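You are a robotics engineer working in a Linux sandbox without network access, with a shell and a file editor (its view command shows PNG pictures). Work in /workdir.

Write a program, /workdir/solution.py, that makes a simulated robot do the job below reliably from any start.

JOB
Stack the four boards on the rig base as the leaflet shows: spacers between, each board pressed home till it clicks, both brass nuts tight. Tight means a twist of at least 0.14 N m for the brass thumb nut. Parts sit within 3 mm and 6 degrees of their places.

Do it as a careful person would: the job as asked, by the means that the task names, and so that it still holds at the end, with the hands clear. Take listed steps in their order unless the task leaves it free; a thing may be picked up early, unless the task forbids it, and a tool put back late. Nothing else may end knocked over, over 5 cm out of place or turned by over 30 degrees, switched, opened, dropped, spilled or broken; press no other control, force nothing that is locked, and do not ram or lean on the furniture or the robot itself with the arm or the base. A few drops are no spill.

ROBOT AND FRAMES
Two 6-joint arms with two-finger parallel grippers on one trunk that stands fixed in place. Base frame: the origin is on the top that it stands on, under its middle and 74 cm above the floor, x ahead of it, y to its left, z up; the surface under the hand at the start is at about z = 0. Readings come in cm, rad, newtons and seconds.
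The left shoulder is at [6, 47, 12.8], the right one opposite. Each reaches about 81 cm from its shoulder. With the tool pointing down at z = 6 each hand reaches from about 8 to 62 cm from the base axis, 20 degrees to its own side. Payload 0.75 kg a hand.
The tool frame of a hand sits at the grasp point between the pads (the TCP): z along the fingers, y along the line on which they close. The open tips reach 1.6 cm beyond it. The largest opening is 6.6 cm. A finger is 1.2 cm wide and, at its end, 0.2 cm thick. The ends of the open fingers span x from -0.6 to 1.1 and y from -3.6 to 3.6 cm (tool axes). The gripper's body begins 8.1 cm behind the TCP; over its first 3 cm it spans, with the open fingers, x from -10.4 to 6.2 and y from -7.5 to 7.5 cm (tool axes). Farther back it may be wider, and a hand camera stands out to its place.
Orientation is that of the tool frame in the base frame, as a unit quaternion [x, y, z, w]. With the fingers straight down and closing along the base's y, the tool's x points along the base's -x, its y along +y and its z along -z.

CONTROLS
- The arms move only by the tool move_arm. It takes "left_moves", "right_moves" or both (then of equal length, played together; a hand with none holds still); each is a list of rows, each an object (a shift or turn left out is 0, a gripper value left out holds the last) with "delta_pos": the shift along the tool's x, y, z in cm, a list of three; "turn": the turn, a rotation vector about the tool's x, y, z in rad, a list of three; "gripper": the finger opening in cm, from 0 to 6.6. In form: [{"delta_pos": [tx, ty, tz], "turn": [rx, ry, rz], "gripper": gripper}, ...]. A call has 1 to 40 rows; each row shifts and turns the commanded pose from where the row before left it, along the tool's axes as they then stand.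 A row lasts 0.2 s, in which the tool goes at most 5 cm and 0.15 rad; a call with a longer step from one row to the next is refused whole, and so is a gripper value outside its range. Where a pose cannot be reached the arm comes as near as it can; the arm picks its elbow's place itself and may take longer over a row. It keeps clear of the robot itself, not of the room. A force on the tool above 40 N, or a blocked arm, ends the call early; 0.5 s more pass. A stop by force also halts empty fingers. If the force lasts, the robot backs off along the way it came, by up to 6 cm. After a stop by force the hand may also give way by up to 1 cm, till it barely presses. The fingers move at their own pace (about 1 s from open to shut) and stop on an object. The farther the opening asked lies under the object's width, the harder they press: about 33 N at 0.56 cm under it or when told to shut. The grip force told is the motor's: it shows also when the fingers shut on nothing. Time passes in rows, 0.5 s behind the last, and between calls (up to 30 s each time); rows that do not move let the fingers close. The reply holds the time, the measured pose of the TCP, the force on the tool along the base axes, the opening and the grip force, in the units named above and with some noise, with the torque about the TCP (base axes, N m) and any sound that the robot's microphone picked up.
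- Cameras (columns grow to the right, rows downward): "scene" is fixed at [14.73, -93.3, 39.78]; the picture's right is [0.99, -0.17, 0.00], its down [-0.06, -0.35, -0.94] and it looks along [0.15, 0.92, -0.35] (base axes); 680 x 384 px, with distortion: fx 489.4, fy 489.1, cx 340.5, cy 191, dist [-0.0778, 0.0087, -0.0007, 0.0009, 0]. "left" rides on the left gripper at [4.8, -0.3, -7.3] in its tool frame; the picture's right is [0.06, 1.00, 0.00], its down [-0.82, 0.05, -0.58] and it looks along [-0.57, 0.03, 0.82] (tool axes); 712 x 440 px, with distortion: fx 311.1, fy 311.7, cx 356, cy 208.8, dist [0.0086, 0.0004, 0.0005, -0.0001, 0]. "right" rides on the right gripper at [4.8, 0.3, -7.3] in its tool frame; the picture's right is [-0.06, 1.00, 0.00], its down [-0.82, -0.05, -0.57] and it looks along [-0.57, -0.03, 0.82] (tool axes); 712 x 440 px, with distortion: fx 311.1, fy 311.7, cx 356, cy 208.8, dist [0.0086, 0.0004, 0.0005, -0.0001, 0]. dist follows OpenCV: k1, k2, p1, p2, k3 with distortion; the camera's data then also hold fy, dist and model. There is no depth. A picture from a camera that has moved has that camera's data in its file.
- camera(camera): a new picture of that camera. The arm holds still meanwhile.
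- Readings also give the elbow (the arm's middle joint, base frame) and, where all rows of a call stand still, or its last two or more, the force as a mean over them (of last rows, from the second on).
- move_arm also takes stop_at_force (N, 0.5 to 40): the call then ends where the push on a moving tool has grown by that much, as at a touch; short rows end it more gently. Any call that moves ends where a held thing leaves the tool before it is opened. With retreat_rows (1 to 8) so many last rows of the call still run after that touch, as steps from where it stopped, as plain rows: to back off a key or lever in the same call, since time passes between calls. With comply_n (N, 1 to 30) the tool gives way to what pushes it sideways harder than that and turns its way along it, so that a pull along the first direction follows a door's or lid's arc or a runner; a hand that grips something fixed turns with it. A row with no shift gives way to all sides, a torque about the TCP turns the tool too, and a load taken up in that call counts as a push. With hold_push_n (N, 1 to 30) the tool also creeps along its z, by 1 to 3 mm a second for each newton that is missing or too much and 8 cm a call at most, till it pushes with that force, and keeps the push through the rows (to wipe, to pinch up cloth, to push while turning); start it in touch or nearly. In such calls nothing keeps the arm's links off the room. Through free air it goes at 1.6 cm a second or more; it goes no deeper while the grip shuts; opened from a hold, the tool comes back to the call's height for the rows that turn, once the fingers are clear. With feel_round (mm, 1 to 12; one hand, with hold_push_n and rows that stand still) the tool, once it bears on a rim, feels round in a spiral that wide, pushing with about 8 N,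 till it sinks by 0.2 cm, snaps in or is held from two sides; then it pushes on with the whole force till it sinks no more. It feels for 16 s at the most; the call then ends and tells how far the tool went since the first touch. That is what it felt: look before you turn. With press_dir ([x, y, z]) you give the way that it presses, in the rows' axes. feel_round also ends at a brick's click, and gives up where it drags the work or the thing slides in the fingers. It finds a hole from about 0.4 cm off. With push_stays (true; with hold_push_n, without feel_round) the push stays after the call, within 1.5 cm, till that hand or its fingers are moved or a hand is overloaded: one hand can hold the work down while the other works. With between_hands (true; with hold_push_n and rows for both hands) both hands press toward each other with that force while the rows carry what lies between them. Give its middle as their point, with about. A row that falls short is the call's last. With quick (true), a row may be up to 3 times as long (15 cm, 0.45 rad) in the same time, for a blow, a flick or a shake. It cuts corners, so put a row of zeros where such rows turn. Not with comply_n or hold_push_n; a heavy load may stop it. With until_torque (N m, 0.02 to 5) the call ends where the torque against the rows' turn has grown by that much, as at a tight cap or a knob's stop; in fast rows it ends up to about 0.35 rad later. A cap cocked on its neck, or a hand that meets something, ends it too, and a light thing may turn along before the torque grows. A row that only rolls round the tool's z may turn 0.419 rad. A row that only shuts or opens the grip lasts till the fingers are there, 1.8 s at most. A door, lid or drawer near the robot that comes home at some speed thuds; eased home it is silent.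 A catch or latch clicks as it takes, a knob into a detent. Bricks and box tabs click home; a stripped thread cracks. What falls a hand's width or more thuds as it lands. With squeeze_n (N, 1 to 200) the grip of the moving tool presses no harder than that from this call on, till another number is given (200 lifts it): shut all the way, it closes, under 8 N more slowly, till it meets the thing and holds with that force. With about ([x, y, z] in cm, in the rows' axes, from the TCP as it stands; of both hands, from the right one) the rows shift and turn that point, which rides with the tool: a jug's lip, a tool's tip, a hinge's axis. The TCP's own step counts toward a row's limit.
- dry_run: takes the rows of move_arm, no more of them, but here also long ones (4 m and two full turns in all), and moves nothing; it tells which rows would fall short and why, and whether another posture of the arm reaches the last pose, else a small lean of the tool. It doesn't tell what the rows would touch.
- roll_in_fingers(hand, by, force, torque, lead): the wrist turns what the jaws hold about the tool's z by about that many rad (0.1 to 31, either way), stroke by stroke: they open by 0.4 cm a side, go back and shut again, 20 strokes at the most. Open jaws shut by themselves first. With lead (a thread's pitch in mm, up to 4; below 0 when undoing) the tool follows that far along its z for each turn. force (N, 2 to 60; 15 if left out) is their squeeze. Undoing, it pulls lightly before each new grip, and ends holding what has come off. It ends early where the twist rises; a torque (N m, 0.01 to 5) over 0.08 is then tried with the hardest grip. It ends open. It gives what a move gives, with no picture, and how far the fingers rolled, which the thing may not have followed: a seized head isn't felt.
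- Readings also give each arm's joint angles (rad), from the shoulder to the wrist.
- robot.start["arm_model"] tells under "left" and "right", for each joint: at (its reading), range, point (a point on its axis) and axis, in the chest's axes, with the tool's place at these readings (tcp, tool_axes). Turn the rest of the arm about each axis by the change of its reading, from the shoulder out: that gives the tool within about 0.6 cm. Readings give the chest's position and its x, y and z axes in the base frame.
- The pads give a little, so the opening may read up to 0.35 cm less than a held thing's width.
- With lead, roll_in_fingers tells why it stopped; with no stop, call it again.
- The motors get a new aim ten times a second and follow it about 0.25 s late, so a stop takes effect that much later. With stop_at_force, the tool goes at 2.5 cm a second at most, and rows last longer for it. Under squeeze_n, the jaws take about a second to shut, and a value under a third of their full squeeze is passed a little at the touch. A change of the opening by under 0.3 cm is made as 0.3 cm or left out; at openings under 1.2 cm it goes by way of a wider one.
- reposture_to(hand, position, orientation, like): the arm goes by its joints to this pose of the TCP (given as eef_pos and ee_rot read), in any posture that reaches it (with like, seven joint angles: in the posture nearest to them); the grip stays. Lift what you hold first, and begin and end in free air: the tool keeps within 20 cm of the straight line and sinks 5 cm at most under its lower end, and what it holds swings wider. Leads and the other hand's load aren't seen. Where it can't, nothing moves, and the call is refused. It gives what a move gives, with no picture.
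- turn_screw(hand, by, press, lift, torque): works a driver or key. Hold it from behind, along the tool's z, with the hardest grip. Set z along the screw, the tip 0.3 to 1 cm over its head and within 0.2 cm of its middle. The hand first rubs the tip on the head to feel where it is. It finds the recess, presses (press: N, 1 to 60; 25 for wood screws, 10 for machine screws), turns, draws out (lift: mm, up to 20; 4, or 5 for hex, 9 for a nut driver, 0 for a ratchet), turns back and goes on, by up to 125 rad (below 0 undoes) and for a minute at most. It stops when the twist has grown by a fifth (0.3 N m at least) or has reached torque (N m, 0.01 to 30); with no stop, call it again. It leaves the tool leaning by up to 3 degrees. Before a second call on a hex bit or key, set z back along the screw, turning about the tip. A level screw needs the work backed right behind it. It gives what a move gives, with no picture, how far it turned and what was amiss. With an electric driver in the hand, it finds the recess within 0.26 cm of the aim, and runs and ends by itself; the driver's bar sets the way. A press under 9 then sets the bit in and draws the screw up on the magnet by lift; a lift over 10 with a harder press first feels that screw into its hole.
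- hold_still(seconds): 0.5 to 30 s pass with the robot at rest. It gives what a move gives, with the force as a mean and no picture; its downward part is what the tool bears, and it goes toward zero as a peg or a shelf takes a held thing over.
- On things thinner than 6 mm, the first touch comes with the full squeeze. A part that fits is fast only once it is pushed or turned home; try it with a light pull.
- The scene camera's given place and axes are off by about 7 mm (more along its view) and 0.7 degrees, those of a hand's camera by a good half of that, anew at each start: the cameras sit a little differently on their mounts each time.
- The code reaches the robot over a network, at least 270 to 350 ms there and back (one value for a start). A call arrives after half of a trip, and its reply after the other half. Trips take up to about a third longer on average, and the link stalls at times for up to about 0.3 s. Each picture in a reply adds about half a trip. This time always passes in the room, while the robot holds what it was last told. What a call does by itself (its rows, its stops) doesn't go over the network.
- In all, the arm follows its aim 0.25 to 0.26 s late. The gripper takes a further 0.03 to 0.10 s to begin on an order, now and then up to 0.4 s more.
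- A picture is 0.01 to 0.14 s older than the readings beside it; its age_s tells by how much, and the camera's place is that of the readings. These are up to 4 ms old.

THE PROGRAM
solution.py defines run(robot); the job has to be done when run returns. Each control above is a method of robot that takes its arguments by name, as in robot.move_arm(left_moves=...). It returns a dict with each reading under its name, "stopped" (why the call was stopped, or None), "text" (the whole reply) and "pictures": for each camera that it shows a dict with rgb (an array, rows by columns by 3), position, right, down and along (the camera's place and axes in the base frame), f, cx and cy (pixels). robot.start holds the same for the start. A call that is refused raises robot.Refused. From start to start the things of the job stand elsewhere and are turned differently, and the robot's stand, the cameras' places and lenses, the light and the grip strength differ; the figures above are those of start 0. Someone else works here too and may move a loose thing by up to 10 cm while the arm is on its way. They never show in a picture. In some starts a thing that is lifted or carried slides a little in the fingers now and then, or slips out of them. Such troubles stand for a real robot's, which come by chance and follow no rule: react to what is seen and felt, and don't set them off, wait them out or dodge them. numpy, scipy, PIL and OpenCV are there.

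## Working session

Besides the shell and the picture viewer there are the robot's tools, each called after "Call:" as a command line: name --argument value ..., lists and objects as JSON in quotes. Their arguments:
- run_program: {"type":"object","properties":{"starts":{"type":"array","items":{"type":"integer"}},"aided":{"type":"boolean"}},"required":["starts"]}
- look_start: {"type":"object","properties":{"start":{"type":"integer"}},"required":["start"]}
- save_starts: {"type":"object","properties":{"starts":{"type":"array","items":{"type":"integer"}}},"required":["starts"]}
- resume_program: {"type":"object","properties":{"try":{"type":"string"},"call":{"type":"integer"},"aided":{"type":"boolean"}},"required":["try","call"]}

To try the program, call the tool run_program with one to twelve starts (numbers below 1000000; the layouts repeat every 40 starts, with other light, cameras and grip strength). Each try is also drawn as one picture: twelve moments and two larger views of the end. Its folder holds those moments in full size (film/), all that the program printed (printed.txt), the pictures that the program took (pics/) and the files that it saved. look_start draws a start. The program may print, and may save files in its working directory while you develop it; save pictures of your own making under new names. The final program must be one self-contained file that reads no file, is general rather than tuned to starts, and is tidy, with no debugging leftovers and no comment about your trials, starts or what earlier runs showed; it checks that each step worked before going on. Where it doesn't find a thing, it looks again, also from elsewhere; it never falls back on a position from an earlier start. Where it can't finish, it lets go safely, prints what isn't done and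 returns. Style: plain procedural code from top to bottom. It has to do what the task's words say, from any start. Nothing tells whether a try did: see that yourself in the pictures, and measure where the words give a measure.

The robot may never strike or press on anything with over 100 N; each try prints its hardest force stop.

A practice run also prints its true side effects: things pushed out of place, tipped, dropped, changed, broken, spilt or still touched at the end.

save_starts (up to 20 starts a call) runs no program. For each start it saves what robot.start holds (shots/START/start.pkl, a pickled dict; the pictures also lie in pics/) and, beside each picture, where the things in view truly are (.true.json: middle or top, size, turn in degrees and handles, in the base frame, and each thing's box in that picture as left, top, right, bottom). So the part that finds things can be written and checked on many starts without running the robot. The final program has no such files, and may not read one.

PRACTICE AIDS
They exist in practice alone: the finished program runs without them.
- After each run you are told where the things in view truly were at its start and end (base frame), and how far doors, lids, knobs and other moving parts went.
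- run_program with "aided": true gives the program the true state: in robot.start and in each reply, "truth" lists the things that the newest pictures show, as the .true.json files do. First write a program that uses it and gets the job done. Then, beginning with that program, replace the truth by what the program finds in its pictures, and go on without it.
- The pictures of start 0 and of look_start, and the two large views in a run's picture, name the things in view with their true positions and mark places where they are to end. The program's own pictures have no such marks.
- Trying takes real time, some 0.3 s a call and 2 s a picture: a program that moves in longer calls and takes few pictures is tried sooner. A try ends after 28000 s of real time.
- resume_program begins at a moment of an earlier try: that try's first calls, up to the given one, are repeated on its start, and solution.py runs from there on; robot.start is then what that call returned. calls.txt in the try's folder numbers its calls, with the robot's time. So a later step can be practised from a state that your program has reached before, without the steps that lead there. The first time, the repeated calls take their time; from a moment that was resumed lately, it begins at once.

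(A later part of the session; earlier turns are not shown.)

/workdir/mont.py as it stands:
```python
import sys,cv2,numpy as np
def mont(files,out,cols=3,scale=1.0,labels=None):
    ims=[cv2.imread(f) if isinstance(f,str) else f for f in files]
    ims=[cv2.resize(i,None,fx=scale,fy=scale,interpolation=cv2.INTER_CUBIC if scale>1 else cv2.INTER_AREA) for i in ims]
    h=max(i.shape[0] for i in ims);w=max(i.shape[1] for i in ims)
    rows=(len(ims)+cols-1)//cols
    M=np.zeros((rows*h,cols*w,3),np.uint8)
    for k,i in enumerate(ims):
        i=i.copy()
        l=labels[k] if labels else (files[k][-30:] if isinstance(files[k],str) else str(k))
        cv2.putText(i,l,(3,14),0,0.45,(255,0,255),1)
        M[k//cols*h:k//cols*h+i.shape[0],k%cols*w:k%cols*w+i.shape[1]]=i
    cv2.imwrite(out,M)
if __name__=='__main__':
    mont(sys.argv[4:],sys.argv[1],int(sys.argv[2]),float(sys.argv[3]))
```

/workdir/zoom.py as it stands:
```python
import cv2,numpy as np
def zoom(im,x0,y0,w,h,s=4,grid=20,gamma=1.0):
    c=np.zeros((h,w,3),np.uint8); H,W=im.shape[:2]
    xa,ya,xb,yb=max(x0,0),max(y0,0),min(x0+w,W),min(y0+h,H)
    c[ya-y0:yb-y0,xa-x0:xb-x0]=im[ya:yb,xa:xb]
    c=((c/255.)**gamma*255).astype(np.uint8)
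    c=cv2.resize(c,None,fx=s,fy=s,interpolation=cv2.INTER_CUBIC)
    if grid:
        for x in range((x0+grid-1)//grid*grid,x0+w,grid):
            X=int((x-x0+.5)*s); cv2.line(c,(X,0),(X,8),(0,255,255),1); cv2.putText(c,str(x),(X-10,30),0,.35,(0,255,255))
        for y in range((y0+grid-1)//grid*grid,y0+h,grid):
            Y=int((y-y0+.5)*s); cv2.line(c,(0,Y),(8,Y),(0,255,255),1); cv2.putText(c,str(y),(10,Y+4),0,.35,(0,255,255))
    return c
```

```bash
cd /workdir && cat src/b_edges.py
```

```text
# ---------------------------------------------------------------- pictures and outlines

def project(view, camera, points):
    local = carry(inverse(camera), points)
    depth = np.maximum(local[..., 2], 0.5)
    x, y = local[..., 0] / depth, local[..., 1] / depth
    k1, k2, p1, p2, k3 = view["dist"]
    r2 = np.minimum(x * x + y * y, 9.0)
    gain = 1 + r2 * (k1 + r2 * (k2 + r2 * k3))
    return np.stack([view["f"] * (x * gain + 2 * p1 * x * y + p2 * (r2 + 2 * x * x)) + view["cx"],
                     view["fy"] * (y * gain + p1 * (r2 + 2 * y * y) + 2 * p2 * x * y) + view["cy"]], -1)


def sample(image, pixels, method=cv2.INTER_LINEAR):
    pixels = np.atleast_2d(pixels).astype(np.float32)
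    pixels = pixels[None] if pixels.ndim == 2 else pixels
    return cv2.remap(image, pixels[..., 0], pixels[..., 1], method)


# An outline has one row for each edge point: place, direction along the edge, direction outward,
# the colour mix that falls outward (zeros: any change of colour), and how far lower the edge shows where
# its side faces the camera.

def side(a, b, outward, mix, count, drop=0.0):
    a, b = np.array(a, float), np.array(b, float)
    rest = np.r_[(b - a) / np.linalg.norm(b - a), outward, mix, drop]
    return np.c_[np.linspace(a, b, count), np.tile(rest, (count, 1))]


def rectangle(half, z, mix, drop=0.0):
    (hx, hy), sides = half, []
    for s in (-1, 1):
        sides.append(side([s * hx, 0.4 - hy, z], [s * hx, hy - 0.4, z], s * X, mix, 28, drop))
        sides.append(side([0.4 - hx, s * hy, z], [hx - 0.4, s * hy, z], s * Y, mix, 18, drop))
    return np.vstack(sides)


def circle(centre, radius, mix, count):
    angle = np.arange(count) * 2 * np.pi / count
    outward = np.c_[np.cos(angle), np.sin(angle), 0 * angle]
    return np.c_[centre + radius * outward, np.cross(Z, outward), outward, np.tile(np.r_[mix, 0], (count, 1))]


GREY = np.ones(3) / 3
COLOUR_MIX = {"green": [-0.7, 0.7, 0], "red": [0.7, -0.7, 0], "blue": [-0.7, 0, 0.7], "white": GREY}
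RING_MIX = {"green": [0.8, 0.2, 0], "red": [0, 0.8, 0.2], "blue": [0.7, 0.3, -0.3], "white": [0.5, 0.5, -1.2]}


def rig_outline():
    screws = [circle(np.multiply(SCREW_AT, [sx, sy, 1]), SCREW_R, GREY, 10) for sx in (-1, 1) for sy in (-1, 1)]
    return np.vstack([rectangle(RIG_HALF, RIG_TOP, -GREY, 0.07), rectangle(PLATE_HALF, PLATE_TOP, GREY, 0.09)] + screws)


def board_outline(colour):
    edge = rectangle(BOARD_HALF, 0, COLOUR_MIX[colour], 0.025)
    beside_header = (np.abs(edge[:, 6]) > 0.5) & (np.abs(edge[:, 1]) < np.where(edge[:, 0] > 0, 2.8, 1.5))
    rings = [circle([HOLE_X, s * HOLE_Y, 0], RING_R, RING_MIX[colour], 20) for s in (-1, 1)]
    holes = [circle([HOLE_X, s * HOLE_Y, 0], HOLE_R, -GREY, 10) for s in (-1, 1)]
    return np.vstack([edge[~beside_header]] + rings + holes)


def round_outline(kind):
    top = ROUND[kind]["high"] * Z
    return np.vstack([circle(top, ROUND[kind]["r"], np.zeros(3), 36), circle(top, ROUND[kind]["bore"], -GREY, 12)])


def find_edges(view, camera, outline, place, reach):
    """Seek each outline point across its edge. Gives the points (in the outline's frame), their pixels,
    the edges' normals in the picture, and how many points were in view."""
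    points = outline[:, :3].copy()
    facing = ((carry(inverse(place), camera[:3, 3]) - points) * outline[:, 6:9]).sum(1) > 0
    points[:, 2] -= facing * outline[:, 12]
    eye = inverse(place) @ camera
    pixel = project(view, eye, points)
    along = project(view, eye, points + 0.01 * outline[:, 3:6]) - pixel
    along /= np.linalg.norm(along, axis=1)[:, None] + 1e-12
    normal = along[:, ::-1] * [1, -1]
    normal *= np.sign((normal * (project(view, eye, points + 0.01 * outline[:, 6:9]) - pixel)).sum(1))[:, None]
    offsets = np.arange(-reach - 1, reach + 1.01, 0.25)
    track = pixel[:, None] + normal[:, None] * offsets[:, None]
    profile = sum(sample(view["rgb"], track + k * along[:, None], cv2.INTER_CUBIC) for k in (-1, 0, 1)) / 3
    change, mix = profile[:, :-6] - profile[:, 6:], outline[:, None, 9:12]
    fall = np.where(mix.any(2), (change * mix).sum(2), np.linalg.norm(change, axis=2))
    best = fall[:, 1:-1].argmax(1) + 1
    before, peak, after = (fall[np.arange(len(fall)), best + k] for k in (-1, 0, 1))
    offset = offsets[best + 3] + 0.25 * np.clip((before - after) / (2 * (before - 2 * peak + after) - 1e-6), -1, 1)
    found = pixel + normal * offset[:, None]
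    in_view = sample(view["clear"], pixel, cv2.INTER_NEAREST)[0] > 0
    good = in_view & (sample(view["clear"], found, cv2.INTER_NEAREST)[0] > 0) & (peak > 7) & (peak >= np.maximum(before, after))
    return points[good], found[good], normal[good], in_view.sum()


def fit_outline(view, camera, outline, place, slack, reaches):
    """Move an outline from place till it lies on the picture's edges; slack tells how far (cm, rad) it may
    go along and about each axis. Gives its pose, the share of its visible points that fit, their number, and
    the root of the information that the picture holds on a nudge of that pose."""
    slack = np.r_[np.maximum(slack, 1e-5), 0.3]
    state = np.zeros(7)  # the nudge, and by how many pixels bright areas bleed outward
    for reach in reaches:
        points, found, normal, in_view = find_edges(view, camera, outline, nudge(place, state[:6]), reach)
        if len(points) < 8:
            return place, 0.0, 0, np.zeros((6, 6))
        bleed = edge_signs(outline, points)

        def misses(step):
            moved = carry(nudge(place, step[:6]), points)
            return ((project(view, camera, moved) - found) * normal).sum(1) + bleed * step[6]

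        for _ in range(4):
            miss = misses(state)
            slope = np.stack([(misses(state + 1e-4 * e) - miss) / 1e-4 for e in np.eye(7)], 1)
            weight = 1 / (1 + (miss / (0.1 + reach / 5)) ** 2) ** 2 / 0.5 ** 2
            normal_matrix = slope.T @ (slope * weight[:, None])
            state = state - np.linalg.solve(normal_matrix + np.diag(slack ** -2), slope.T @ (miss * weight) + state / slack ** 2)
    fitting = int((np.abs(misses(state)) < 0.8).sum())
    normal_matrix[6, 6] += slack[6] ** -2
    information = normal_matrix[:6, :6] - np.outer(normal_matrix[:6, 6], normal_matrix[6, :6]) / normal_matrix[6, 6]
    values, vectors = np.linalg.eigh(information)
    return nudge(place, state[:6]), fitting / max(in_view, 1), fitting, (vectors * np.sqrt(np.maximum(values, 0))).T


def edge_signs(outline, points):
    nearest = np.abs(points[:, None, :2] - outline[None, :, :2]).sum(2).argmin(1)
    return np.clip(outline[nearest, 9:12].sum(1), -1, 1)
```

```bash
cd /workdir && cat src/c_move.py
```

```text
# ---------------------------------------------------------------- moving

def correction(links, numbers):
    """The pose that takes a read tool pose to the true one: each joint has an offset and sags under its load."""
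    T = np.eye(4)
    for axis, point, angle in zip(links[0], links[1], numbers[:6] + numbers[12:] * links[2]):
        turn = rot(axis * angle)
        T = T @ pose(point - turn @ point, turn)
    return T


def read_pose(reply, arm):
    return pose(reply[arm + "_eef_pos"], Rotation.from_quat(reply[arm + "_ee_rot"]).as_matrix())


def note(reply):
    S["reply"], S["opening"], S["read"] = reply, reply["right_opening"], read_pose(reply, "right")
    S["q"] = np.array(reply["right_joint angles"])[JOINTS]
    S["links"] = link_data(S["q"])
    S["clicks"] += "snap" in reply.get("heard", "")
    return reply


def tool():
    return correction(S["links"], S["numbers"]) @ S["read"]


def polar(T):
    """Bearing and distance from the shoulder, height, and the hand's yaw as the wrist can reach it."""
    dx, dy = T[:2, 3] - S["shoulder"][:2]
    bearing = np.arctan2(dy, dx)
    return np.array([bearing, np.hypot(dx, dy), T[2, 3], bearing + wrap(np.arctan2(-T[0, 1], T[1, 1]) - bearing)])


def joints_for(goal):
    """The joint readings at which the tool truly stands at goal, or None if it is out of reach."""
    bearing, _, _, yaw = polar(goal)
    q, limits = np.array([bearing, 0.3, 1.4, 0, 1.6, bearing - yaw]), np.array(S["arm"]["range"])[JOINTS]
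    for _ in range(25):
        miss = gap(goal, correction(link_data(q), S["numbers"]) @ chain(q)[2])
        if np.abs(miss).max() < 1e-3:
            return q if (q > limits[:, 0] + 0.08).all() and (q < limits[:, 1] - 0.08).all() and q[2] > 0.3 else None
        step = np.linalg.lstsq(jacobian(q), miss, rcond=None)[0]
        q = q + step / max(1, 2 * np.abs(step).max())
    return None


def within_reach(goal):
    """The goal, leant outward about the fingertips as little as it takes to reach it."""
    bearing = polar(goal)[0]
    for lean in np.arange(0, 0.9, 0.08):
        leant = nudge(goal, np.r_[0, 0, 0, lean * np.sin(bearing), -lean * np.cos(bearing), 0])
        if joints_for(leant) is not None:
            return leant
    raise Failed("a place is out of reach")


def sweep(start, end, pace):
    """Poses from start to end, round the shoulder, at most pace cm apart and eased in and out."""
    a, b = polar(start), polar(end)
    upright = rot(-a[3] * Z) @ start[:3, :3]
    tilt = rotvec(rot(-b[3] * Z) @ end[:3, :3] @ upright.T)
    length = np.linalg.norm((b - a)[:3] * [max(a[1], b[1]), 1, 1])
    count = int(1.3 * max(length / pace, (abs(b[3] - a[3]) + np.linalg.norm(tilt)) / 0.14)) + 1
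    poses = []
    for t in np.arange(1, count + 1) / count:
        t -= 0.28 * np.sin(2 * np.pi * t) / (2 * np.pi)
        bearing, distance, height, yaw = a + t * (b - a)
        place = S["shoulder"][:2] + distance * np.array([np.cos(bearing), np.sin(bearing)])
        poses.append(pose([*place, height], rot(yaw * Z) @ rot(t * tilt) @ upright))
    return poses


def rows_along(poses):
    steps = [inverse(a) @ b for a, b in zip(poses, poses[1:])]
    return [{"delta_pos": step[:3, 3].tolist(), "turn": rotvec(step[:3, :3]).tolist()} for step in steps]


def holds(kind):
    return -0.45 < S["opening"] - 2 * (ROUND[kind]["r"] if kind in ROUND else BOARD_HALF[0]) < 0.2


def move(robot, rows, **options):
    reply = note(robot.move_arm(right_moves=rows, **options))
    if reply["stopped"]:
        S["aim"] = S["q"] + FRICTION * [0, 1, 0, 0, 0, 0]  # the command is now the measured pose, below which the arm sags
    if S["load"] and not holds(S["load"]):
        S["load"] = None
        raise Lost()
    return reply


def trail():
    """How far each joint still lags behind the angle at which it would come to rest."""
    return np.clip(S["aim"] - S["q"], -FRICTION, FRICTION)


def travel(robot, goals, pace=4.0, opening=None):
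    """Go through these true poses, to within some millimetres. Tells whether it got there."""
    path, q, lag = [S["read"]], S["q"], trail()
    for goal in goals:
        before, q = q, joints_for(goal)
        if q is None:
            raise Failed("a place is out of reach")
        lag = np.clip(lag + q - before, -FRICTION, FRICTION)
        aim = nudge(inverse(correction(link_data(q), S["numbers"])) @ goal, jacobian(q) @ (lag - trail()))
        path += sweep(path[-1], aim, pace)
    rows = rows_along(path) + [{}]
    if opening is not None:
        rows[0]["gripper"] = opening
    for first in range(0, len(rows), 40):
        reply = move(robot, rows[first:first + 40])
        if reply["stopped"] or "out of reach" in reply["text"]:
            return False
    S["aim"] = S["q"] + lag
    return True


def fly(robot, goal, opening=None):
    """Go to a true pose by way of a height at which the hand and its load clear the rods."""
    for _ in range(2):
        way = [within_reach(lifted(T, SAFE - T[2, 3])) for T in (tool(), goal) if T[2, 3] < SAFE - 0.5]
        if travel(robot, way + [goal], opening=opening):
            return
    raise Failed("the arm was stopped on its way")


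def creep(robot, goal, pace=1.5, **options):
    """A short, straight move to a true pose, with allowance for the friction in each joint that turns about."""
    before, slopes = S["q"], jacobian(S["q"])
    ahead = link_data(before + np.clip(np.linalg.solve(slopes, gap(goal, tool())), -0.4, 0.4))
    step = gap(inverse(correction(ahead, S["numbers"])) @ goal, S["read"])
    change = np.linalg.solve(slopes, step)
    lag = np.where(np.abs(change) > 0.0006, np.sign(change) * FRICTION, trail())
    step = step + slopes @ (lag - trail())
    count = int(max(np.linalg.norm(step[:3]) / pace, np.linalg.norm(step[3:]) / 0.08)) + 1
    reply = move(robot, rows_along([nudge(S["read"], step * k / count) for k in range(count + 1)]) + [{}], **options)
    if not reply["stopped"]:
        S["aim"] = lag + np.where((S["q"] - before) * np.sign(change) > 0.002, S["q"], before + change)
    return reply


def settle(robot, goal, within, tries=8):
    """Creep to a true pose till the hand is about that near to it sideways."""
    for k in range(tries):
        miss = gap(goal, tool())
        if np.hypot(*miss[:2]) < within + 0.015 * k and abs(miss[2]) < 0.2:
            return
        creep(robot, goal)


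def press_down(robot, force, rows=3, **options):
    """Sink straight down till the hand pushes with this force."""
    return move(robot, [{}] * rows, hold_push_n=force, press_dir=(-S["read"][2, :3]).tolist(), **options)


def set_fingers(robot, opening):
    S["load"] = None
    return move(robot, [{"gripper": opening}])


def park_left_arm(robot):
    for _ in range(3):
        here = read_pose(S["reply"], "left")
        if here[1, 3] > 33:
            return
        aside = gap(hand([28, 42, max(here[2, 3], 23)]), here)
        note(robot.move_arm(left_moves=rows_along([nudge(here, aside * t) for t in np.linspace(0, 1, 22)])))
    raise Failed("the left arm could not be moved aside")


# ---------------------------------------------------------------- looking

def true_camera(view, numbers):
    return correction(view["links"], numbers) @ view["given"] @ inverse(S["mount"]) @ nudge(S["mount"], numbers[6:12])


def clear_of_fingers(view, margin):
    clear = np.zeros(view["rgb"].shape[:2], np.uint8)
    clear[4:-4, 4:-4] = 1
    for s in (-1, 1):
        corners = project(view, nudge(S["mount"], S["numbers"][6:12]), (FINGER + view["opening"] / 2 * Y) * [1, s, 1])
        hull = cv2.convexHull(np.vstack([corners, [view["cx"] + s * 1500, 1500]]).astype(np.int32))
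        cv2.fillConvexPoly(clear, hull, 0)
        cv2.polylines(clear, [hull], True, 0, 2 * margin)
    return clear


def given_camera(picture):
    u, _, vt = np.linalg.svd(np.stack([picture["right"], picture["down"], picture["along"]], 1))
    return pose(picture["position"], u @ vt)


def look(robot):
    view = dict(robot.camera(camera="right")["pictures"]["right"])
    view.update(rgb=view["rgb"].astype(np.float32), given=given_camera(view), links=S["links"], opening=S["opening"])
    view["camera"] = true_camera(view, S["numbers"])
    view["tool"] = correction(S["links"], S["numbers"]) @ view["given"] @ inverse(S["mount"])
    view["clear"] = clear_of_fingers(view, 5 if S["calibrated"] else 22)
    return view


def top_view(view, height, scale, centre=None, half=30.0):
    """The picture as seen from straight above on the plane at this height, with scale px to the cm.
    Gives it (rows along x, columns along y), where it is valid, and the x and y of its first pixel."""
    camera = view["camera"]
    centre = camera[:2, 3] + 0.35 * half * camera[:2, 2] if centre is None else np.array(centre[:2])
    steps = np.arange(-half, half, 1 / scale)
    grid = np.stack(np.meshgrid(centre[0] + steps, centre[1] + steps, [height], indexing="ij"), -1)[:, :, 0]
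    pixels, rays = project(view, camera, grid), grid - camera[:3, 3]
    steep = -rays[..., 2] > 0.62 * np.linalg.norm(rays, axis=-1)
    valid = (sample(view["clear"], pixels, cv2.INTER_NEAREST) > 0) & steep & (rays @ camera[:3, 2] > 1)
    return sample(view["rgb"], pixels), valid, centre - half


def peaks(score, count, spacing):
    tops = np.argwhere((score >= cv2.dilate(score, np.ones((spacing, spacing)))) & (score > 0))
    return tops[np.argsort(-score[tuple(tops.T)])[:count]]


def box_filter(image, half, yaw, scale):
    """The mean of the image over a rectangle of this half size (cm) and yaw, about each pixel."""
    n = int(np.hypot(*half) * scale) + 1
    x, y = np.mgrid[-n:n + 1, -n:n + 1] / scale
    along, across = x * np.cos(yaw) + y * np.sin(yaw), y * np.cos(yaw) - x * np.sin(yaw)
    kernel = ((np.abs(along) <= half[0]) & (np.abs(across) <= half[1])).astype(np.float32)
    return cv2.filter2D(image, -1, kernel / kernel.sum(), borderType=cv2.BORDER_CONSTANT)


def seek_rectangle(image, valid, corner, scale, half, rim, count):
    """The likeliest places (x, y, yaw) of a rectangle in which the image is higher than in a rim round it."""
    both, wide = np.dstack([image * valid, valid]).astype(np.float32), np.add(half, rim)
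    share, yaws, scores = np.prod(half) / np.prod(wide), np.radians(np.arange(-90, 90, 10)), []
    for yaw in yaws:
        inner = box_filter(both, half, yaw, scale)
        outer = (box_filter(both, wide, yaw, scale) - share * inner) / (1 - share)
        contrast = inner[..., 0] / (inner[..., 1] + 0.02) - outer[..., 0] / (outer[..., 1] + 0.02)
        scores.append(contrast * np.clip(2 * np.minimum(inner[..., 1], outer[..., 1]) - 0.7, 0, 1))
    best = np.max(scores, 0).astype(np.float32)
    return [(*(corner + top / scale), yaws[np.argmax([s[tuple(top)] for s in scores])])
            for top in peaks(best, count, int(4 * scale) + 1)]


# ---------------------------------------------------------------- the rig and the calibration

def looking_at(place, height, yaw, lean=0.0, ahead=0.38):
    """The hand pose at this height whose camera sees the place at an angle ahead of the fingers' direction."""
    T = hand([0, 0, height], yaw, lean)
    eye, ray = carry(T, S["mount"][:3, 3] + S["numbers"][6:9]), T[:3, :3] @ [-np.sin(ahead), 0, np.cos(ahead)]
    T[:2, 3] = (place - eye - ray * (place[2] - eye[2]) / ray[2])[:2]
    return T


def find_rig(view):
    """The black board in its pale frame, without help from the calibration."""
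    image, valid, corner = top_view(view, RIG_TOP, 4)
    fits = [fit_outline(view, view["camera"], rig_outline(), flat(x, y, yaw + turn), [1, 1, 1.5, 0.05, 0.05, 0.1],
                        (10, 7, 5, 3, 2, 2))
            for x, y, yaw in seek_rectangle(-image.max(2), valid, corner, 4, RIG_HALF, 1.0, 3) for turn in (-0.06, 0.06)]
    return max((fit for fit in fits if fit[1] > 0.6 and fit[2] > 90), key=lambda fit: fit[2], default=None)


def add_sighting(view, fit, kind):
    """Keep a fit for the calibration. The rig stands in one place; of a board only height and tilt are known."""
    arm = np.eye(6)
    arm[:3, 3:] = -np.cross(np.eye(3), fit[0][:3, 3] - view["camera"][:3, 3])
    spread = np.linalg.inv(fit[3].T @ fit[3] + 1e-3 * np.eye(6)) + arm @ np.diag([0.02 ** 2] * 3 + [0.0008 ** 2] * 3) @ arm.T
    spread += np.diag(np.square([0, 0, 0.02, 0.005, 0.005, 0] if kind == "rig" else [10, 10, 0.05, 0.008, 0.008, 1]))
    S["sightings"].append(dict(links=view["links"], given=view["given"], seen=inverse(view["camera"]) @ fit[0], kind=kind,
                               weight=np.linalg.cholesky(np.linalg.inv(spread)).T))


def fit_calibration():
    def misses(unknowns):
        rows = [unknowns[:18] / NUMBER_SPREAD]
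        for sighting in S["sightings"]:
            seen = true_camera(sighting, unknowns[:18]) @ sighting["seen"]
            known = flat(*unknowns[18:]) if sighting["kind"] == "rig" else flat(*seen[:2, 3], yaw_of(seen), BOARD_LYING)
            rows.append(sighting["weight"] @ gap(seen, known))
        return np.concatenate(rows)

    start = np.r_[S["numbers"], S["rig"][:2, 3], yaw_of(S["rig"])]
    best = least_squares(misses, start, loss="soft_l1", x_scale=np.r_[NUMBER_SPREAD, 0.3, 0.3, 0.02], max_nfev=15).x
    S["numbers"], S["rig"] = best[:18], flat(*best[18:])


def calibrate(robot):
    """Find the rig, then look at it from all sides and fit the joints' offsets and the camera's place."""
    for x, y in [(33, -20), (33, -8), (33, -32), (42, -20), (24, -20), (42, -8), (42, -32), (24, -8), (24, -32), (33, 4)]:
        fly(robot, within_reach(looking_at(np.array([x, y, 0.0]), 24, 0, ahead=0.3)), OPEN)
        note(robot.hold_still(seconds=4))
        view = look(robot)
        fit = find_rig(view)
        if fit:
            break
    else:
        raise Failed("the rig base was not found")
    S["rig"], views = flat(*fit[0][:2, 3], yaw_of(fit[0])), [view]
    add_sighting(view, fit, "rig")
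    fit_calibration()
    for height, yaw, lean in [(15, 0, 0), (14, 0.1, 0.45), (14, -0.8, 0.2), (14, -1.6, 0.4), (14, -1.6, -0.2), (14, 0, -0.4),
                              (14, 0.8, 0), (14, 1.6, 0.5), (14, 1.6, -0.1), (14, 2.6, 0), (14, 1.6, -0.5), (26, 0.8, -0.1)]:
        goal = looking_at(carry(S["rig"], RIG_TOP * Z), height, yaw, lean)
        if joints_for(goal) is None:
            continue
        fly(robot, goal)
        view = look(robot)
        views.append(view)
        fit = fit_outline(view, view["camera"], rig_outline(), S["rig"], [0.7, 0.7, 0.7, 0.04, 0.04, 0.05], (12, 8, 5, 3, 2, 2))
        fit = fit if fit[1] > 0.6 and fit[2] > 60 else find_rig(view)
        if fit:
            fit = (nudge(fit[0], np.r_[0, 0, 0, 0, 0, np.pi]), *fit[1:]) if fit[0][:3, 0] @ S["rig"][:3, 0] < 0 else fit
            add_sighting(view, fit, "rig")
            fit_calibration()
    if len(S["sightings"]) < 6:
        raise Failed("the rig base was not seen well enough")
    S["calibrated"] = True
    for view in views:
        view["camera"] = true_camera(view, S["numbers"])
        view["clear"] = clear_of_fingers(view, 5)
    return views


def begin(robot):
    start = robot.start
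    S.clear()
    S.update(arm=start["arm_model"]["right"], chest=pose(np.round(start["chest position"], 1), np.array(start["chest axes"]).T),
             numbers=np.zeros(18), sightings=[], calibrated=False, parts=[], level=0, load=None, clicks=0)
    S["shoulder"] = carry(S["chest"], S["arm"]["point"][1])
    note(start)
    S["aim"], S["mount"] = S["q"], inverse(S["read"]) @ given_camera(start["pictures"]["right"])
```

```bash
cd /workdir && cat src/d_find.py
```

```text
# ---------------------------------------------------------------- finding the loose parts

def round_about(image, radius):
    """The image as seen from each pixel in eight directions, radius px away."""
    shifts = [np.float32([[1, 0, radius * np.cos(a)], [0, 1, radius * np.sin(a)]]) for a in np.arange(8) * np.pi / 4]
    return np.stack([cv2.warpAffine(image, shift, image.shape[1::-1], borderMode=cv2.BORDER_REPLICATE) for shift in shifts])


def seek_holes(view, height, centre, half):
    """The x and y of the darkest small holes at this height, and how dark each is against its rim."""
    scale = 10
    image, valid, corner = top_view(view, height, scale, centre, half)
    image = cv2.GaussianBlur(np.log(image[..., :2].mean(2) + 12), (0, 0), 1.0)
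    depth = (np.sort(round_about(image, 0.44 * scale), 0)[:3].mean(0) - image) * cv2.erode(valid.astype(np.uint8), np.ones((11, 11)))
    tops = peaks(depth - 0.08, 70, scale + 1)
    return corner + tops / scale, depth[tuple(tops.T)]


def colours_at(view, points):
    pixels = project(view, view["camera"], points)
    return sample(view["rgb"], pixels)[0][sample(view["clear"], pixels, cv2.INTER_NEAREST)[0] > 0]


def seek_round(view, kind, centre=None, half=26.0):
    """Spacers or nuts that stand on the table: a list of (pose, how well it fits)."""
    size, found = ROUND[kind], []
    for (x, y), depth in zip(*seek_holes(view, size["high"], centre, half)):
        face, beyond = (np.log(12 + colours_at(view, circle([x, y, size["high"]], size["r"] + d, GREY, 12)[:, :3]))
                        for d in (-0.17, 0.2))
        if min(len(face), len(beyond)) < 12:
            continue
        golden, paler = np.median(face[:, 0] - face[:, 2]), np.sort((face - beyond)[:, 2])
        if kind == "spacer":
            rim = 2 * paler[5] * (golden < 0.55)
        else:
            rim = np.sort(np.linalg.norm(face - beyond, axis=1))[3] * (golden > 0.6 or paler[3] > 0.15)
        if rim > 0.08:
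            place, share, _, _ = fit_outline(view, view["camera"], round_outline(kind), flat(x, y, 0),
                                             [0.2, 0.2, 0, 0, 0, 0], (3, 2, 1.5))
            if share > 0.45:
                found.append((place, share * np.sqrt(min(depth, 4 * rim) * min(depth, rim))))
    return found


def colour_of(view, board):
    """The colour of a board at this pose, or None if its face there is not of one colour."""
    spots = colours_at(view, carry(board, [[x, y, 0] for x in (-1.6, 0.3, 2.4) for y in (-4.6, -3.4, 3.4, 4.6)]))
    names = ["white" if rgb.min() > 0.55 * rgb.max() else ["red", "green", "blue"][rgb.argmax()] for rgb in spots if rgb.max() > 35]
    return next((name for name in ORDER if names.count(name) >= 7), None)


def seek_boards(view, centre=None, half=26.0):
    """The boards that lie on the table, found by their two holes: a fit for each colour in view."""
    holes, fits = seek_holes(view, BOARD_LYING, centre, half)[0], {}
    for a, b in np.argwhere(np.abs(np.linalg.norm(holes[:, None] - holes, axis=2) - 2 * HOLE_Y) < 0.25):
        dx, dy = holes[b] - holes[a]
        place = flat(*(holes[a] + holes[b]) / 2, np.arctan2(-dx, dy), BOARD_LYING) @ pose(-HOLE_X * X)
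        colour = None if on_rig(place) else colour_of(view, place)
        if colour:
            fit = fit_outline(view, view["camera"], board_outline(colour), place, [0.2, 0.2, 0.15, 0.01, 0.01, 0.03], (5, 3, 2, 2))
            if fit[1] > 0.75 and fit[2] > max(70, fits[colour][2] if colour in fits else 0):
                fits[colour] = fit
    return fits


def on_rig(place):
    return (np.abs(carry(inverse(S["rig"]), place[:3, 3])[:2]) < PLATE_HALF).all()


def note_parts(view, centre=None, half=26.0):
    """Enter what this picture shows on the table in the list of loose parts, and give those entries."""
    seen = [dict(kind=colour, place=flat(*fit[0][:2, 3], yaw_of(fit[0]), BOARD_LYING), score=1.0, fit=fit)
            for colour, fit in seek_boards(view, centre, half).items() if colour not in ORDER[:S["level"]]]
    S["parts"] = [part for part in S["parts"] if part["kind"] not in [board["kind"] for board in seen]] + seen
    for kind in ROUND:
        for place, score in seek_round(view, kind, centre, half):
            if score > (0.27 if centre is None else 0.12) and not on_rig(place):
                seen.append(dict(kind=kind, place=place, score=score))
                S["parts"] = [part for part in S["parts"] if part["kind"] != kind or apart(part, place) > 0.5] + seen[-1:]
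    covers = [part for part in S["parts"] if part["kind"] != "spacer"]
    S["parts"] = [part for part in S["parts"] if part["kind"] in ORDER or
                  all(apart(cover, part["place"]) > 0 for cover in covers if cover["kind"] != part["kind"])]
    return [part for part in seen if any(part is kept for kept in S["parts"])]


def apart(part, place):
    """How far a place lies outside a part's footprint."""
    x, y, _ = np.abs(carry(inverse(part["place"]), place[:3, 3]))
    if part["kind"] in ROUND:
        return np.hypot(x, y) - ROUND[part["kind"]]["r"]
    half = PLATE_HALF if part["kind"] == "rig" else BOARD_HALF
    return max(x - half[0], y - half[1])


def survey(robot, wanted):
    """Look over the table till so many of each kind are known."""
    for x, y in [(24, -34), (24, -8), (15, -30), (15, -8), (33, -4), (33, -36), (41, -6), (41, -36),
                 (22, -52), (32, -54), (24, 8), (14, 6), (34, 6), (8, -20), (42, -50)]:
        if all(sum(part["kind"] == kind for part in S["parts"]) >= count for kind, count in wanted.items()):
            return
        fly(robot, within_reach(looking_at(np.array([x, y, 1.5]), 24, 0, ahead=0.17)), OPEN)
        note_parts(look(robot))
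```

```bash
cd /workdir && cat src/e_job.py
```

```text
# ---------------------------------------------------------------- picking up

def grip_of(kind):
    """Where a part is taken: a point in the tool's frame, the same in the part's, and the fingers' opening."""
    if kind == "spacer":
        return np.array([0.45, 0, 0.95]), 1.0 * Z, 2.5
    if kind == "nut":
        return np.array([0.4, 0, 0.9]), 1.25 * Z, 3.8
    return np.array([0.4, 0, 0.9]), -0.08 * Z, OPEN


def grasp_pose(part, yaw, lean):
    in_tool, in_part, _ = grip_of(part["kind"])
    return hand(carry(part["place"], in_part), yaw, lean) @ pose(-in_tool)


def close_look(part, yaw, lean):
    """The hand pose from which a part is measured just before it is taken."""
    height, ahead = (7.0, 0.25) if part["kind"] in ROUND else (8.5, 0.46)
    return looking_at(carry(part["place"], grip_of(part["kind"])[1]), height, yaw, lean, ahead)


def finger_room(part, yaw):
    """How far the open fingertips stay from the part's neighbours."""
    others = [other for other in S["parts"] if other is not part] + [dict(kind="rig", place=S["rig"])]
    reach = grip_of(part["kind"])[2] / 2
    spots = [flat(*part["place"][:2, 3], yaw) @ pose([x, s * (reach + y), 0]) for s in (-1, 1) for x in (-0.8, 0.8) for y in (0, 0.9)]
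    return min(apart(other, spot) for other in others for spot in spots)


def hand_room(T, opening):
    """How far the fingers, the gripper's body and its camera stay from the stack and its rods."""
    finger = np.concatenate([np.linspace(FINGER[0], [x, 3.6, -5.5], 5) for x in (-2.9, 0, 2.3)]) + opening / 2 * Y
    body = [[x, y, -8.1] for x in (-2.9, 2.4) for y in (0, 2.5, 5, 7.5)] + [[6.2, 1, -6.8], [4, 1, -6.8], [-7, 2.5, -10], [-10.4, 2.5, -10]]
    points = carry(inverse(S["rig"]) @ T, np.concatenate([np.vstack([finger, body]) * [1, s, 1] for s in (-1, 1)]))
    top = ROD_TOP + (1.2 if S["level"] == len(ORDER) else 0)
    return (np.abs(points) - [*RIG_HALF, top]).max(1).min()


def choose_grasp(part):
    """The hand's yaw and lean for a part: upright if it can reach, and clear of the neighbours and the stack."""
    bearing, opening = polar(part["place"])[0], grip_of(part["kind"])[2]
    if part["kind"] in ROUND:
        yaws = bearing + np.arange(-2.6, 2.61, 0.2)
    else:
        yaws = yaw_of(part["place"]) + np.array([1, -1]) * np.pi / 2
    options = []
    for yaw in yaws:
        crowding = 8 * max(0, 0.7 - finger_room(part, yaw)) + 0.2 * abs(wrap(yaw - bearing))
        for lean in np.arange(-0.3, 0.71, 0.1):
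            room = min(hand_room(T(part, yaw, lean), opening) for T in (grasp_pose, close_look))
            options.append((crowding + 4 * max(0, 1.2 - room) + 6 * abs(lean), yaw, lean))
    for _, yaw, lean in sorted(options):
        grasp = grasp_pose(part, yaw, lean)
        if all(joints_for(lifted(grasp, height)) is not None for height in (0, 2.5)):
            return yaw, lean
    raise Failed(f"the {part['kind']} lies out of reach")


def next_part(robot, kind):
    survey(robot, {kind: 1})
    known = [part for part in S["parts"] if part["kind"] == kind]
    if not known:
        raise Failed(f"no {kind} was found")
    boards = [part for part in S["parts"] if part["kind"] in ORDER]
    return min(known, key=lambda part: (part["score"] < 0.4, min([apart(board, part["place"]) for board in boards], default=0)))


def forget(part):
    S["parts"] = [other for other in S["parts"] if other is not part]


def pick(robot, kind):
    """Take a part of this kind from the table. Gives its pose in the tool's frame."""
    opening = grip_of(kind)[2]
    for _ in range(8):
        part = next_part(robot, kind)
        yaw, lean = choose_grasp(part)
        fly(robot, within_reach(close_look(part, yaw, lean)), opening)
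        view = look(robot)
        forget(part)
        near = [other for other in note_parts(view, part["place"][:3, 3], 12) if other["kind"] == kind and apart(other, part["place"]) < 0]
        if not near:
            fly(robot, within_reach(looking_at(part["place"][:3, 3], 24, 0, ahead=0.25)), OPEN)
            note_parts(look(robot))
            continue
        part = near[0]
        if finger_room(part, yaw) < min(0.3, finger_room(part, choose_grasp(part)[0]) - 0.2):
            continue
        if kind in ORDER:
            yaw = min(yaw_of(part["place"]) + np.array([1, -1]) * np.pi / 2, key=lambda other: abs(wrap(other - yaw)))
        grasp = grasp_pose(part, yaw, lean)
        above = lifted(grasp, 1.6 if kind in ROUND else 2.2)
        travel(robot, [lifted(above, 0.3)])
        settle(robot, above, 0.1)
        creep(robot, grasp, 0.8, stop_at_force=25)
        settle(robot, grasp, 0.15, 1)
        set_fingers(robot, 0)
        if holds(kind):
            forget(part)
            S["load"], S["taken_at"] = kind, tool()
            held = inverse(tool()) @ (flat(*part["place"][:2, 3], yaw) if kind in ROUND else part["place"])
            held[1, 3] = 0
            creep(robot, lifted(tool(), 2.5))
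            return held
        set_fingers(robot, opening)
        creep(robot, above)
    raise Failed(f"the {kind} could not be picked up")


def put_back(robot):
    """Set the load down where it was taken."""
    opening = grip_of(S["load"])[2]
    fly(robot, lifted(S["taken_at"], 2))
    creep(robot, lifted(S["taken_at"], 0.1), 0.8, stop_at_force=20)
    set_fingers(robot, opening)
    creep(robot, lifted(tool(), 3))


# ---------------------------------------------------------------- the rig and the load, seen together

def hide(view, corners):
    cv2.fillConvexPoly(view["clear"], cv2.convexHull(project(view, view["camera"], corners).astype(np.int32)), 0)


def box(half, low, high):
    return np.array([[x * half[0], y * half[1], z] for x in (-1, 1) for y in (-1, 1) for z in (low, high)])


def track_rig(view, held=None):
    """Fit the rig anew, for it is light and shifts. Tells whether it was seen."""
    view = dict(view, clear=view["clear"].copy())
    if S["level"]:
        hide(view, carry(S["rig"], box(np.add(BOARD_HALF, 0.1), RIG_TOP + LEVEL - 0.3, RIG_TOP + S["level"] * LEVEL + 0.5)))
    if S["load"]:
        size = ROUND.get(S["load"])
        hull = box([size["r"]] * 2, 0, size["high"]) if size else box(np.add(BOARD_HALF, 0.15), -1.2, HEADER_HIGH)
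        hide(view, carry(view["tool"] @ held, hull))
    fits = [fit_outline(view, view["camera"], rig_outline(), S["rig"], [0.5, 0.5, 0.1, 0, 0, 0.06], reaches)
            for reaches in ((4, 3, 2, 2), (14, 9, 6, 4, 3, 2, 2))]
    place, share, count, _ = max(fits, key=lambda fit: fit[2])
    trace("rig", share, count, gap(place, S["rig"]))
    seen = share > 0.55 and count > 35 or share > 0.8 and count > 20
    if seen:
        S["rig"] = flat(*place[:2, 3], yaw_of(place))
    return seen


def check_rig(robot, held=None):
    """Look at the rig from one side after another till it is seen."""
    for yaw, lean in [(0, 0.2), (0.8, 0.2), (-0.8, 0.2), (1.6, 0.2), (-1.6, 0.2), (0, 0.5)]:
        goal = looking_at(carry(S["rig"], RIG_TOP * Z), 18, yaw, lean, 0.75 if S["load"] in ORDER else 0.2)
        if joints_for(goal) is not None:
            fly(robot, goal)
            if track_rig(look(robot), held):
                return
    raise Failed("the rig base was not seen where it stood")


def held_outline(kind, eye):
    """The edges of a spacer or nut that show between the fingers to a camera at eye."""
    size = ROUND[kind]
    rim, hem = (circle(z * Z, size["r"], np.zeros(3), 48) for z in (size["high"], size["hem"]))
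    facing = rim[:, 6:8] @ eye[:2] / np.linalg.norm(eye[:2])
    bore = circle(size["high"] * Z, size["bore"], np.zeros(3), 12)
    return np.vstack([rim[np.abs(facing) > 0.55], hem[facing > 0.55], bore[:12 * (kind == "nut")]])


def track_load(view, held):
    """Fit the held part anew, for it may slide in the fingers. Gives its pose in the tool's frame, or None."""
    camera, kind = inverse(view["tool"]) @ view["camera"], S["load"]
    if kind in ORDER:
        fits = [fit_outline(view, camera, board_outline(kind), held, [0.5, 0.1, 0.3, 0.04, 0.15, 0.04], (14, 9, 6, 4, 3, 2, 2))]
    else:
        outline = held_outline(kind, carry(inverse(held), camera[:3, 3]))
        fits = [fit_outline(view, camera, outline, pose(shift * X) @ held, [0.3, 0.1, 0.05, 0.01, 0.03, 0], (4, 3, 2, 2))
                for shift in np.arange(-0.6, 0.61, 0.15)]
    place, share, count, _ = max(fits, key=lambda fit: fit[2])
    trace("load", share, count, gap(place, held))
    return place if share > 0.5 else None
```

```bash
cd /workdir && cat src/f_run.py
```

```text
# ---------------------------------------------------------------- onto the rods

def rod_place(rod, height):
    return S["rig"] @ flat(HOLE_X, rod * HOLE_Y, 0, height)


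def hand_for(held, rod, height):
    """The hand pose that puts its load on a rod (0: on both), with the load's underside at this height."""
    place = rod_place(rod, height) if rod else lifted(S["rig"], height + BOARD_THICK)
    return place @ inverse(held)


def height_of(held):
    return (tool() @ held)[2, 3] - (BOARD_THICK if S["load"] in ORDER else 0)


def is_threaded(held, rod):
    """Whether the load is below the rods' tips and in line with them."""
    miss = gap(hand_for(held, rod, ROD_TOP) @ held, tool() @ held)
    return height_of(held) < ROD_TOP - 0.28 and np.hypot(*miss[:2]) < 0.55


def thread(robot, held, rod):
    """Slip the load over the tip of a rod (0: of both). Gives its pose in the tool's frame, or None."""
    for _ in range(3):
        sightings = []
        if not rod:
            fly(robot, hand(carry(S["rig"], [-15, 0, 20]), polar(hand_for(held, rod, ROD_TOP))[3]) @ pose(3 * X))
            view = look(robot)
            sightings.append(track_load(view, held))
            held = held if sightings[-1] is None else sightings[-1]
            if not track_rig(view, held):
                check_rig(robot, held)
        fly(robot, hand_for(held, rod, ROD_TOP + 1.5))
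        view = look(robot)
        sightings.append(track_load(view, held))
        held = held if sightings[-1] is None else sightings[-1]
        if rod and not track_rig(view, held):
            check_rig(robot, held)
            fly(robot, hand_for(held, rod, ROD_TOP + 1.5))
        if all(sighting is None for sighting in sightings):
            continue
        creep(robot, hand_for(held, rod, ROD_TOP + 0.8))
        settle(robot, hand_for(held, rod, ROD_TOP + 0.35), 0.05)
        trace("aligned", gap(hand_for(held, rod, ROD_TOP + 0.35), tool()))
        creep(robot, hand_for(held, rod, ROD_TOP - 0.6), 0.3)
        trace("down", gap(hand_for(held, rod, ROD_TOP), tool()))
        if height_of(held) > ROD_TOP - 0.28:
            press_down(robot, 5, feel_round=3)
            trace("felt", gap(hand_for(held, rod, ROD_TOP), tool()))
        if is_threaded(held, rod):
            return held
    return None


def bring(robot, kind, rod, height):
    """Fetch a part and lower it on its rod (0: on both) to this height."""
    for _ in range(5):
        try:
            held = thread(robot, pick(robot, kind), rod)
            if held is None:
                put_back(robot)
                continue
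            if height is not None:
                creep(robot, hand_for(held, rod, height))
            trace("seated", gap(hand_for(held, rod, height or THREAD_TOP), tool()))
            return held
        except Lost:
            trace("LOST", tool()[:3, 3])
            fly(robot, within_reach(looking_at(tool()[:3, 3] * [1, 1, 0], 24, 0, ahead=0.25)), OPEN)
            note_parts(look(robot))
    raise Failed(f"the {kind} did not go onto the rods")


def put_spacer(robot, rod):
    seat = RIG_TOP + S["level"] * LEVEL
    held = bring(robot, "spacer", rod, seat + 0.1)
    view = look(robot)
    track_rig(view, held)
    track_load(view, held)
    set_fingers(robot, 2.2)
    creep(robot, lifted(tool(), ROD_TOP + 1.5 - seat), 2.5)


def put_board(robot, colour):
    S["clicks"], top = 0, RIG_TOP + (S["level"] + 1) * LEVEL
    bring(robot, colour, 0, top - BOARD_THICK + 0.4)
    set_fingers(robot, OPEN)
    yaw = polar(tool())[3]
    fly(robot, hand(carry(S["rig"], 14 * Z), yaw) @ pose(-1.5 * X))
    view = look(robot)
    place, share, count, _ = fit_outline(view, view["camera"], board_outline(colour), lifted(S["rig"], top + 0.1),
                                         [0.3, 0.3, 0.3, 0.03, 0.03, 0.05], (10, 7, 5, 3, 2, 2))
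    trace("board", share, count, gap(place, lifted(S["rig"], top)))
    S["level"] += 1
    set_fingers(robot, 0)
    for force, x in [(18, 0), (28, 0), (28, 1.0), (28, -1.0)]:
        if S["clicks"]:
            break
        spot = hand(carry(S["rig"], [x, 0, top + 0.9]), yaw) @ pose([-0.4, 0, -TIP])
        creep(robot, lifted(spot, 1), 2.5)
        settle(robot, spot, 0.15, 2)
        press_down(robot, force, 10)
        trace("pressed", force, x, S["clicks"], gap(lifted(spot, -0.9), tool()))
        creep(robot, lifted(tool(), 4))


# ---------------------------------------------------------------- the nuts

def roll_rows(angle, step):
    """Rows that roll the wrist to this angle, slowly at first."""
    rest = angle - S["q"][5]
    sizes = np.minimum(0.3 * np.arange(1, int(abs(rest) / step) + 4), 1)
    return [{"turn": [0, 0, rest * size / sizes.sum()]} for size in sizes]


def find_nut(view, near):
    holes = seek_holes(view, near[2, 3] + ROUND["nut"]["high"], near[:3, 3], 2.2)[0]
    fits = [fit_outline(view, view["camera"], round_outline("nut"), flat(x, y, 0, near[2, 3]), [0.2, 0.2, 0.1, 0, 0, 0], (5, 3, 2, 2))
            for x, y in holes[:4]]
    return max((fit for fit in fits if fit[1] > 0.45), key=lambda fit: fit[2], default=None)


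def put_nut(robot, rod):
    bring(robot, "nut", rod, None)
    set_fingers(robot, 3.5)
    tighten(robot, rod)


def turn_nut(robot, twists):
    """One stroke of the wrist: fast while the nut runs free, then inch by inch. Tells whether it is tight."""
    push, free, firm = NUT_PUSH, 0, 0
    while S["q"][5] < SWING + 0.15 and firm < 5 and holds("nut"):
        reply = move(robot, [{"delta_pos": [0, 0, push], "turn": [0, 0, 0.04]}] + [{}] * 3)
        twists.append(reply["right_ft_torque"][2])
        twist, push = twists[-1] - np.median(twists[:10]), 0
        trace("inch", S["q"][5], twist)
        free = free + 1 if twist < SNUG - 0.03 else min(free, 0)
        firm += int(twist > TIGHT) + 3 * int(twist > 2 * TIGHT)
        if free == 2:
            if not move(robot, roll_rows(SWING, 0.2), until_torque=SNUG)["stopped"]:
                break
            push, free = NUT_PUSH / 2, -4
    return firm >= 5


def tighten(robot, rod):
    nut, twists = rod_place(rod, THREAD_TOP - 0.2), []
    creep(robot, hand([*nut[:2, 3], NUT_GRIP_HEIGHT + 0.2], polar(tool())[3]))
    for _ in range(16):
        move(robot, roll_rows(-SWING, 0.4))
        S["aim"][5] = S["q"][5] - FRICTION[5]
        fit = find_nut(look(robot), nut)
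        if fit:
            nut[:2, 3] = fit[0][:2, 3]
        trace("nut", fit and fit[1], fit and fit[0][:3, 3], carry(inverse(tool()), nut[:3, 3]))
        settle(robot, hand([*nut[:2, 3], NUT_GRIP_HEIGHT], polar(tool())[3]) @ pose(-0.1 * X), 0.15, 3)
        move(robot, [dict(rows_along([S["read"], nudge(S["read"], -jacobian(S["q"]) @ trail())])[0], gripper=0)] + [{}] * 4)
        trace("grip", S["opening"], carry(inverse(tool()), nut[:3, 3]))
        gripped = holds("nut")
        tight = gripped and turn_nut(robot, twists)
        trace("rolled", S["q"][5], S["opening"], carry(inverse(tool()), nut[:3, 3]))
        move(robot, [{"delta_pos": [0, 0, -NUT_PUSH * gripped]}, {"gripper": 3.5}])
        S["aim"] = S["q"].copy()
        if tight:
            creep(robot, lifted(tool(), 4))
            return
    raise Failed("a nut did not get tight")


def build(robot):
    park_left_arm(robot)
    for view in calibrate(robot):
        note_parts(view)
    survey(robot, dict(spacer=8, nut=2, **{colour: 1 for colour in ORDER}))
    for colour in ORDER:
        for rod in (-1, 1):
            put_spacer(robot, rod)
        put_board(robot, colour)
    for rod in (-1, 1):
        put_nut(robot, rod)
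    fly(robot, hand([26, -36, 25]), OPEN)


def run(robot):
    begin(robot)
    build(robot)
```

```bash
cd /workdir && ls runs | tr '\n' ' ' && ls shots | wc -l && cat dev.py && ls tmp/*.py exp && cat exp/e9.py && cat tmp/v5.py && nproc
```

```text
002_start1 004_start0 005_start0 006_start0 006_start1 006_start5 007_start3 008_start0 008_start25 009_start0 010_start1 010_start14 010_start19 010_start27 010_start3 010_start36 010_start38 010_start9 011_start0 012_start0 013_start0 014_start0 015_start0 016_start0 016_start1 016_start3 017_start1 018_start14 018_start17 018_start19 018_start2 018_start25 018_start27 018_start35 018_start36 018_start4 018_start5 018_start6 018_start9 39
import glob,pickle,json,sys,os,time
for f in sorted(glob.glob('/workdir/src/*.py')): exec(open(f).read())
from scipy.spatial.transform import Rotation as Rot
np.set_printoptions(suppress=True,linewidth=200,precision=2)
from mont import mont
from zoom import zoom
def cam_of(p):
    u,_,vt=np.linalg.svd(np.stack([p['right'],p['down'],p['along']],1)); return pose(p['position'],u@vt)
def tool_of(r): return pose(r['right_eef_pos'],Rot.from_quat(r['right_ee_rot']).as_matrix())
def bgr(a): return np.clip(a[:,:,::-1],0,255).astype(np.uint8).copy()
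def loadlog(d):
    L=[]
    with open(d+'/log.pkl','rb') as f:
        while True:
            try: L.append(pickle.load(f))
            except EOFError: break
    return L
def views_of(L,final=True):
    """views with the run's final calibration"""
    last=[e for e in L if e[0]=='state']
    V=[]
    for e in L:
        if e[0]=='view':
            v=dict(e[2]); v['rgb']=cv2.imdecode(v['rgb'],1).astype(np.float32); v['n']=e[1]; v['tag']=e[3]; v['S']=e[4]
            S.update(e[4])
            if final and last:
                S.update(last[-1][2]); v['camera']=true_camera(v,S['numbers']); v['tool']=correction(v['links'],S['numbers'])@v['given']@inverse(S['mount'])
            v['clear']=clear_of_fingers(v,5); V.append(v)
    return V
def draw(im,v,pts,col=(255,0,255),r=1,off=(0,0),s=1):
    for u in project(v,v['camera'],np.atleast_2d(pts)):
        u=(u-off+.5)*s-.5
        if np.abs(u).max()<5000: cv2.circle(im,(int(round(u[0]*16)),int(round(u[1]*16))),int(r*16),col,-1,cv2.LINE_AA,4)
tmp/ins.py
tmp/moved.py
tmp/nutlog.py
tmp/t1.py
tmp/t10.py
tmp/t11.py
tmp/t2.py
tmp/t20.py
tmp/t21.py
tmp/t22.py
tmp/t23.py
tmp/t24.py
tmp/t25.py
tmp/t26.py
tmp/t3.py
tmp/t4.py
tmp/t5.py
tmp/t6.py
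tmp/t7.py
tmp/t8.py
tmp/t9.py
tmp/v1.py
tmp/v2.py
tmp/v3.py
tmp/v4.py
tmp/v5.py
tmp/v6.py

exp:
e1.py
e2.py
e3.py
e4.py
e5.py
e6.py
e7.py
e8.py
e9.py
none.py

def run(robot):
    robot = restore(robot, '016_start1', 384)
    def show(tag):
        r = S['reply']; rig = truths(robot, 'rig base')[0]; n = [t for t in truths(robot, 'brass thumb nut') if t['centre'][2] > 9][0]
        LOG(robot.n, tag, 'q %.3f' % S['q'][5], 'op', S['opening'], 'T', r['right_ft_torque'], 'F', r['right_wrist_force'], 'pos', r['right_eef_pos'], 'nut', n['yaw'], n['centre'][2], 'rig', rig['yaw'], rig['centre'][:2])
    show('start')
    move(robot, [{"delta_pos": [0, 0, PUSH]}] + roll_rows(1.7, 0.25) + [{}] * 3); show('fast')
    for i in range(48):
        move(robot, [{"turn": [0, 0, 0.025]}, {}, {}, {}]); show('inc')
        if S['reply']['right_ft_torque'][2] > 0.42 or S['opening'] < 2.0: break
    for i in range(10):
        move(robot, [{"turn": [0, 0, -0.025]}, {}, {}, {}]); show('dec')
import sys; sys.path.insert(0,'/workdir')
from dev import *
ims=[]
for s in [2,4,6,9,17,19,27]:
    d='runs/018_start%d'%s
    L=loadlog(d); V=views_of(L,final=False)
    W=[v for v in V if v['tag']=='thread' and v['S']['load'] in ORDER and v['S']['load']==V[-1]['S']['load']]
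    v=W[0]; S.update(v['S']); im=bgr(v['rgb'])
    draw(im,v,carry(S['rig'],rig_outline()[:,:3]),r=1)
    cv2.putText(im,'%s %d'%(d[-7:],v['n']),(5,20),0,0.8,(255,0,255),2); ims.append(im)
mont(ims[:6],'tmp/o.png',2,0.9,labels=['']*9)
2
```

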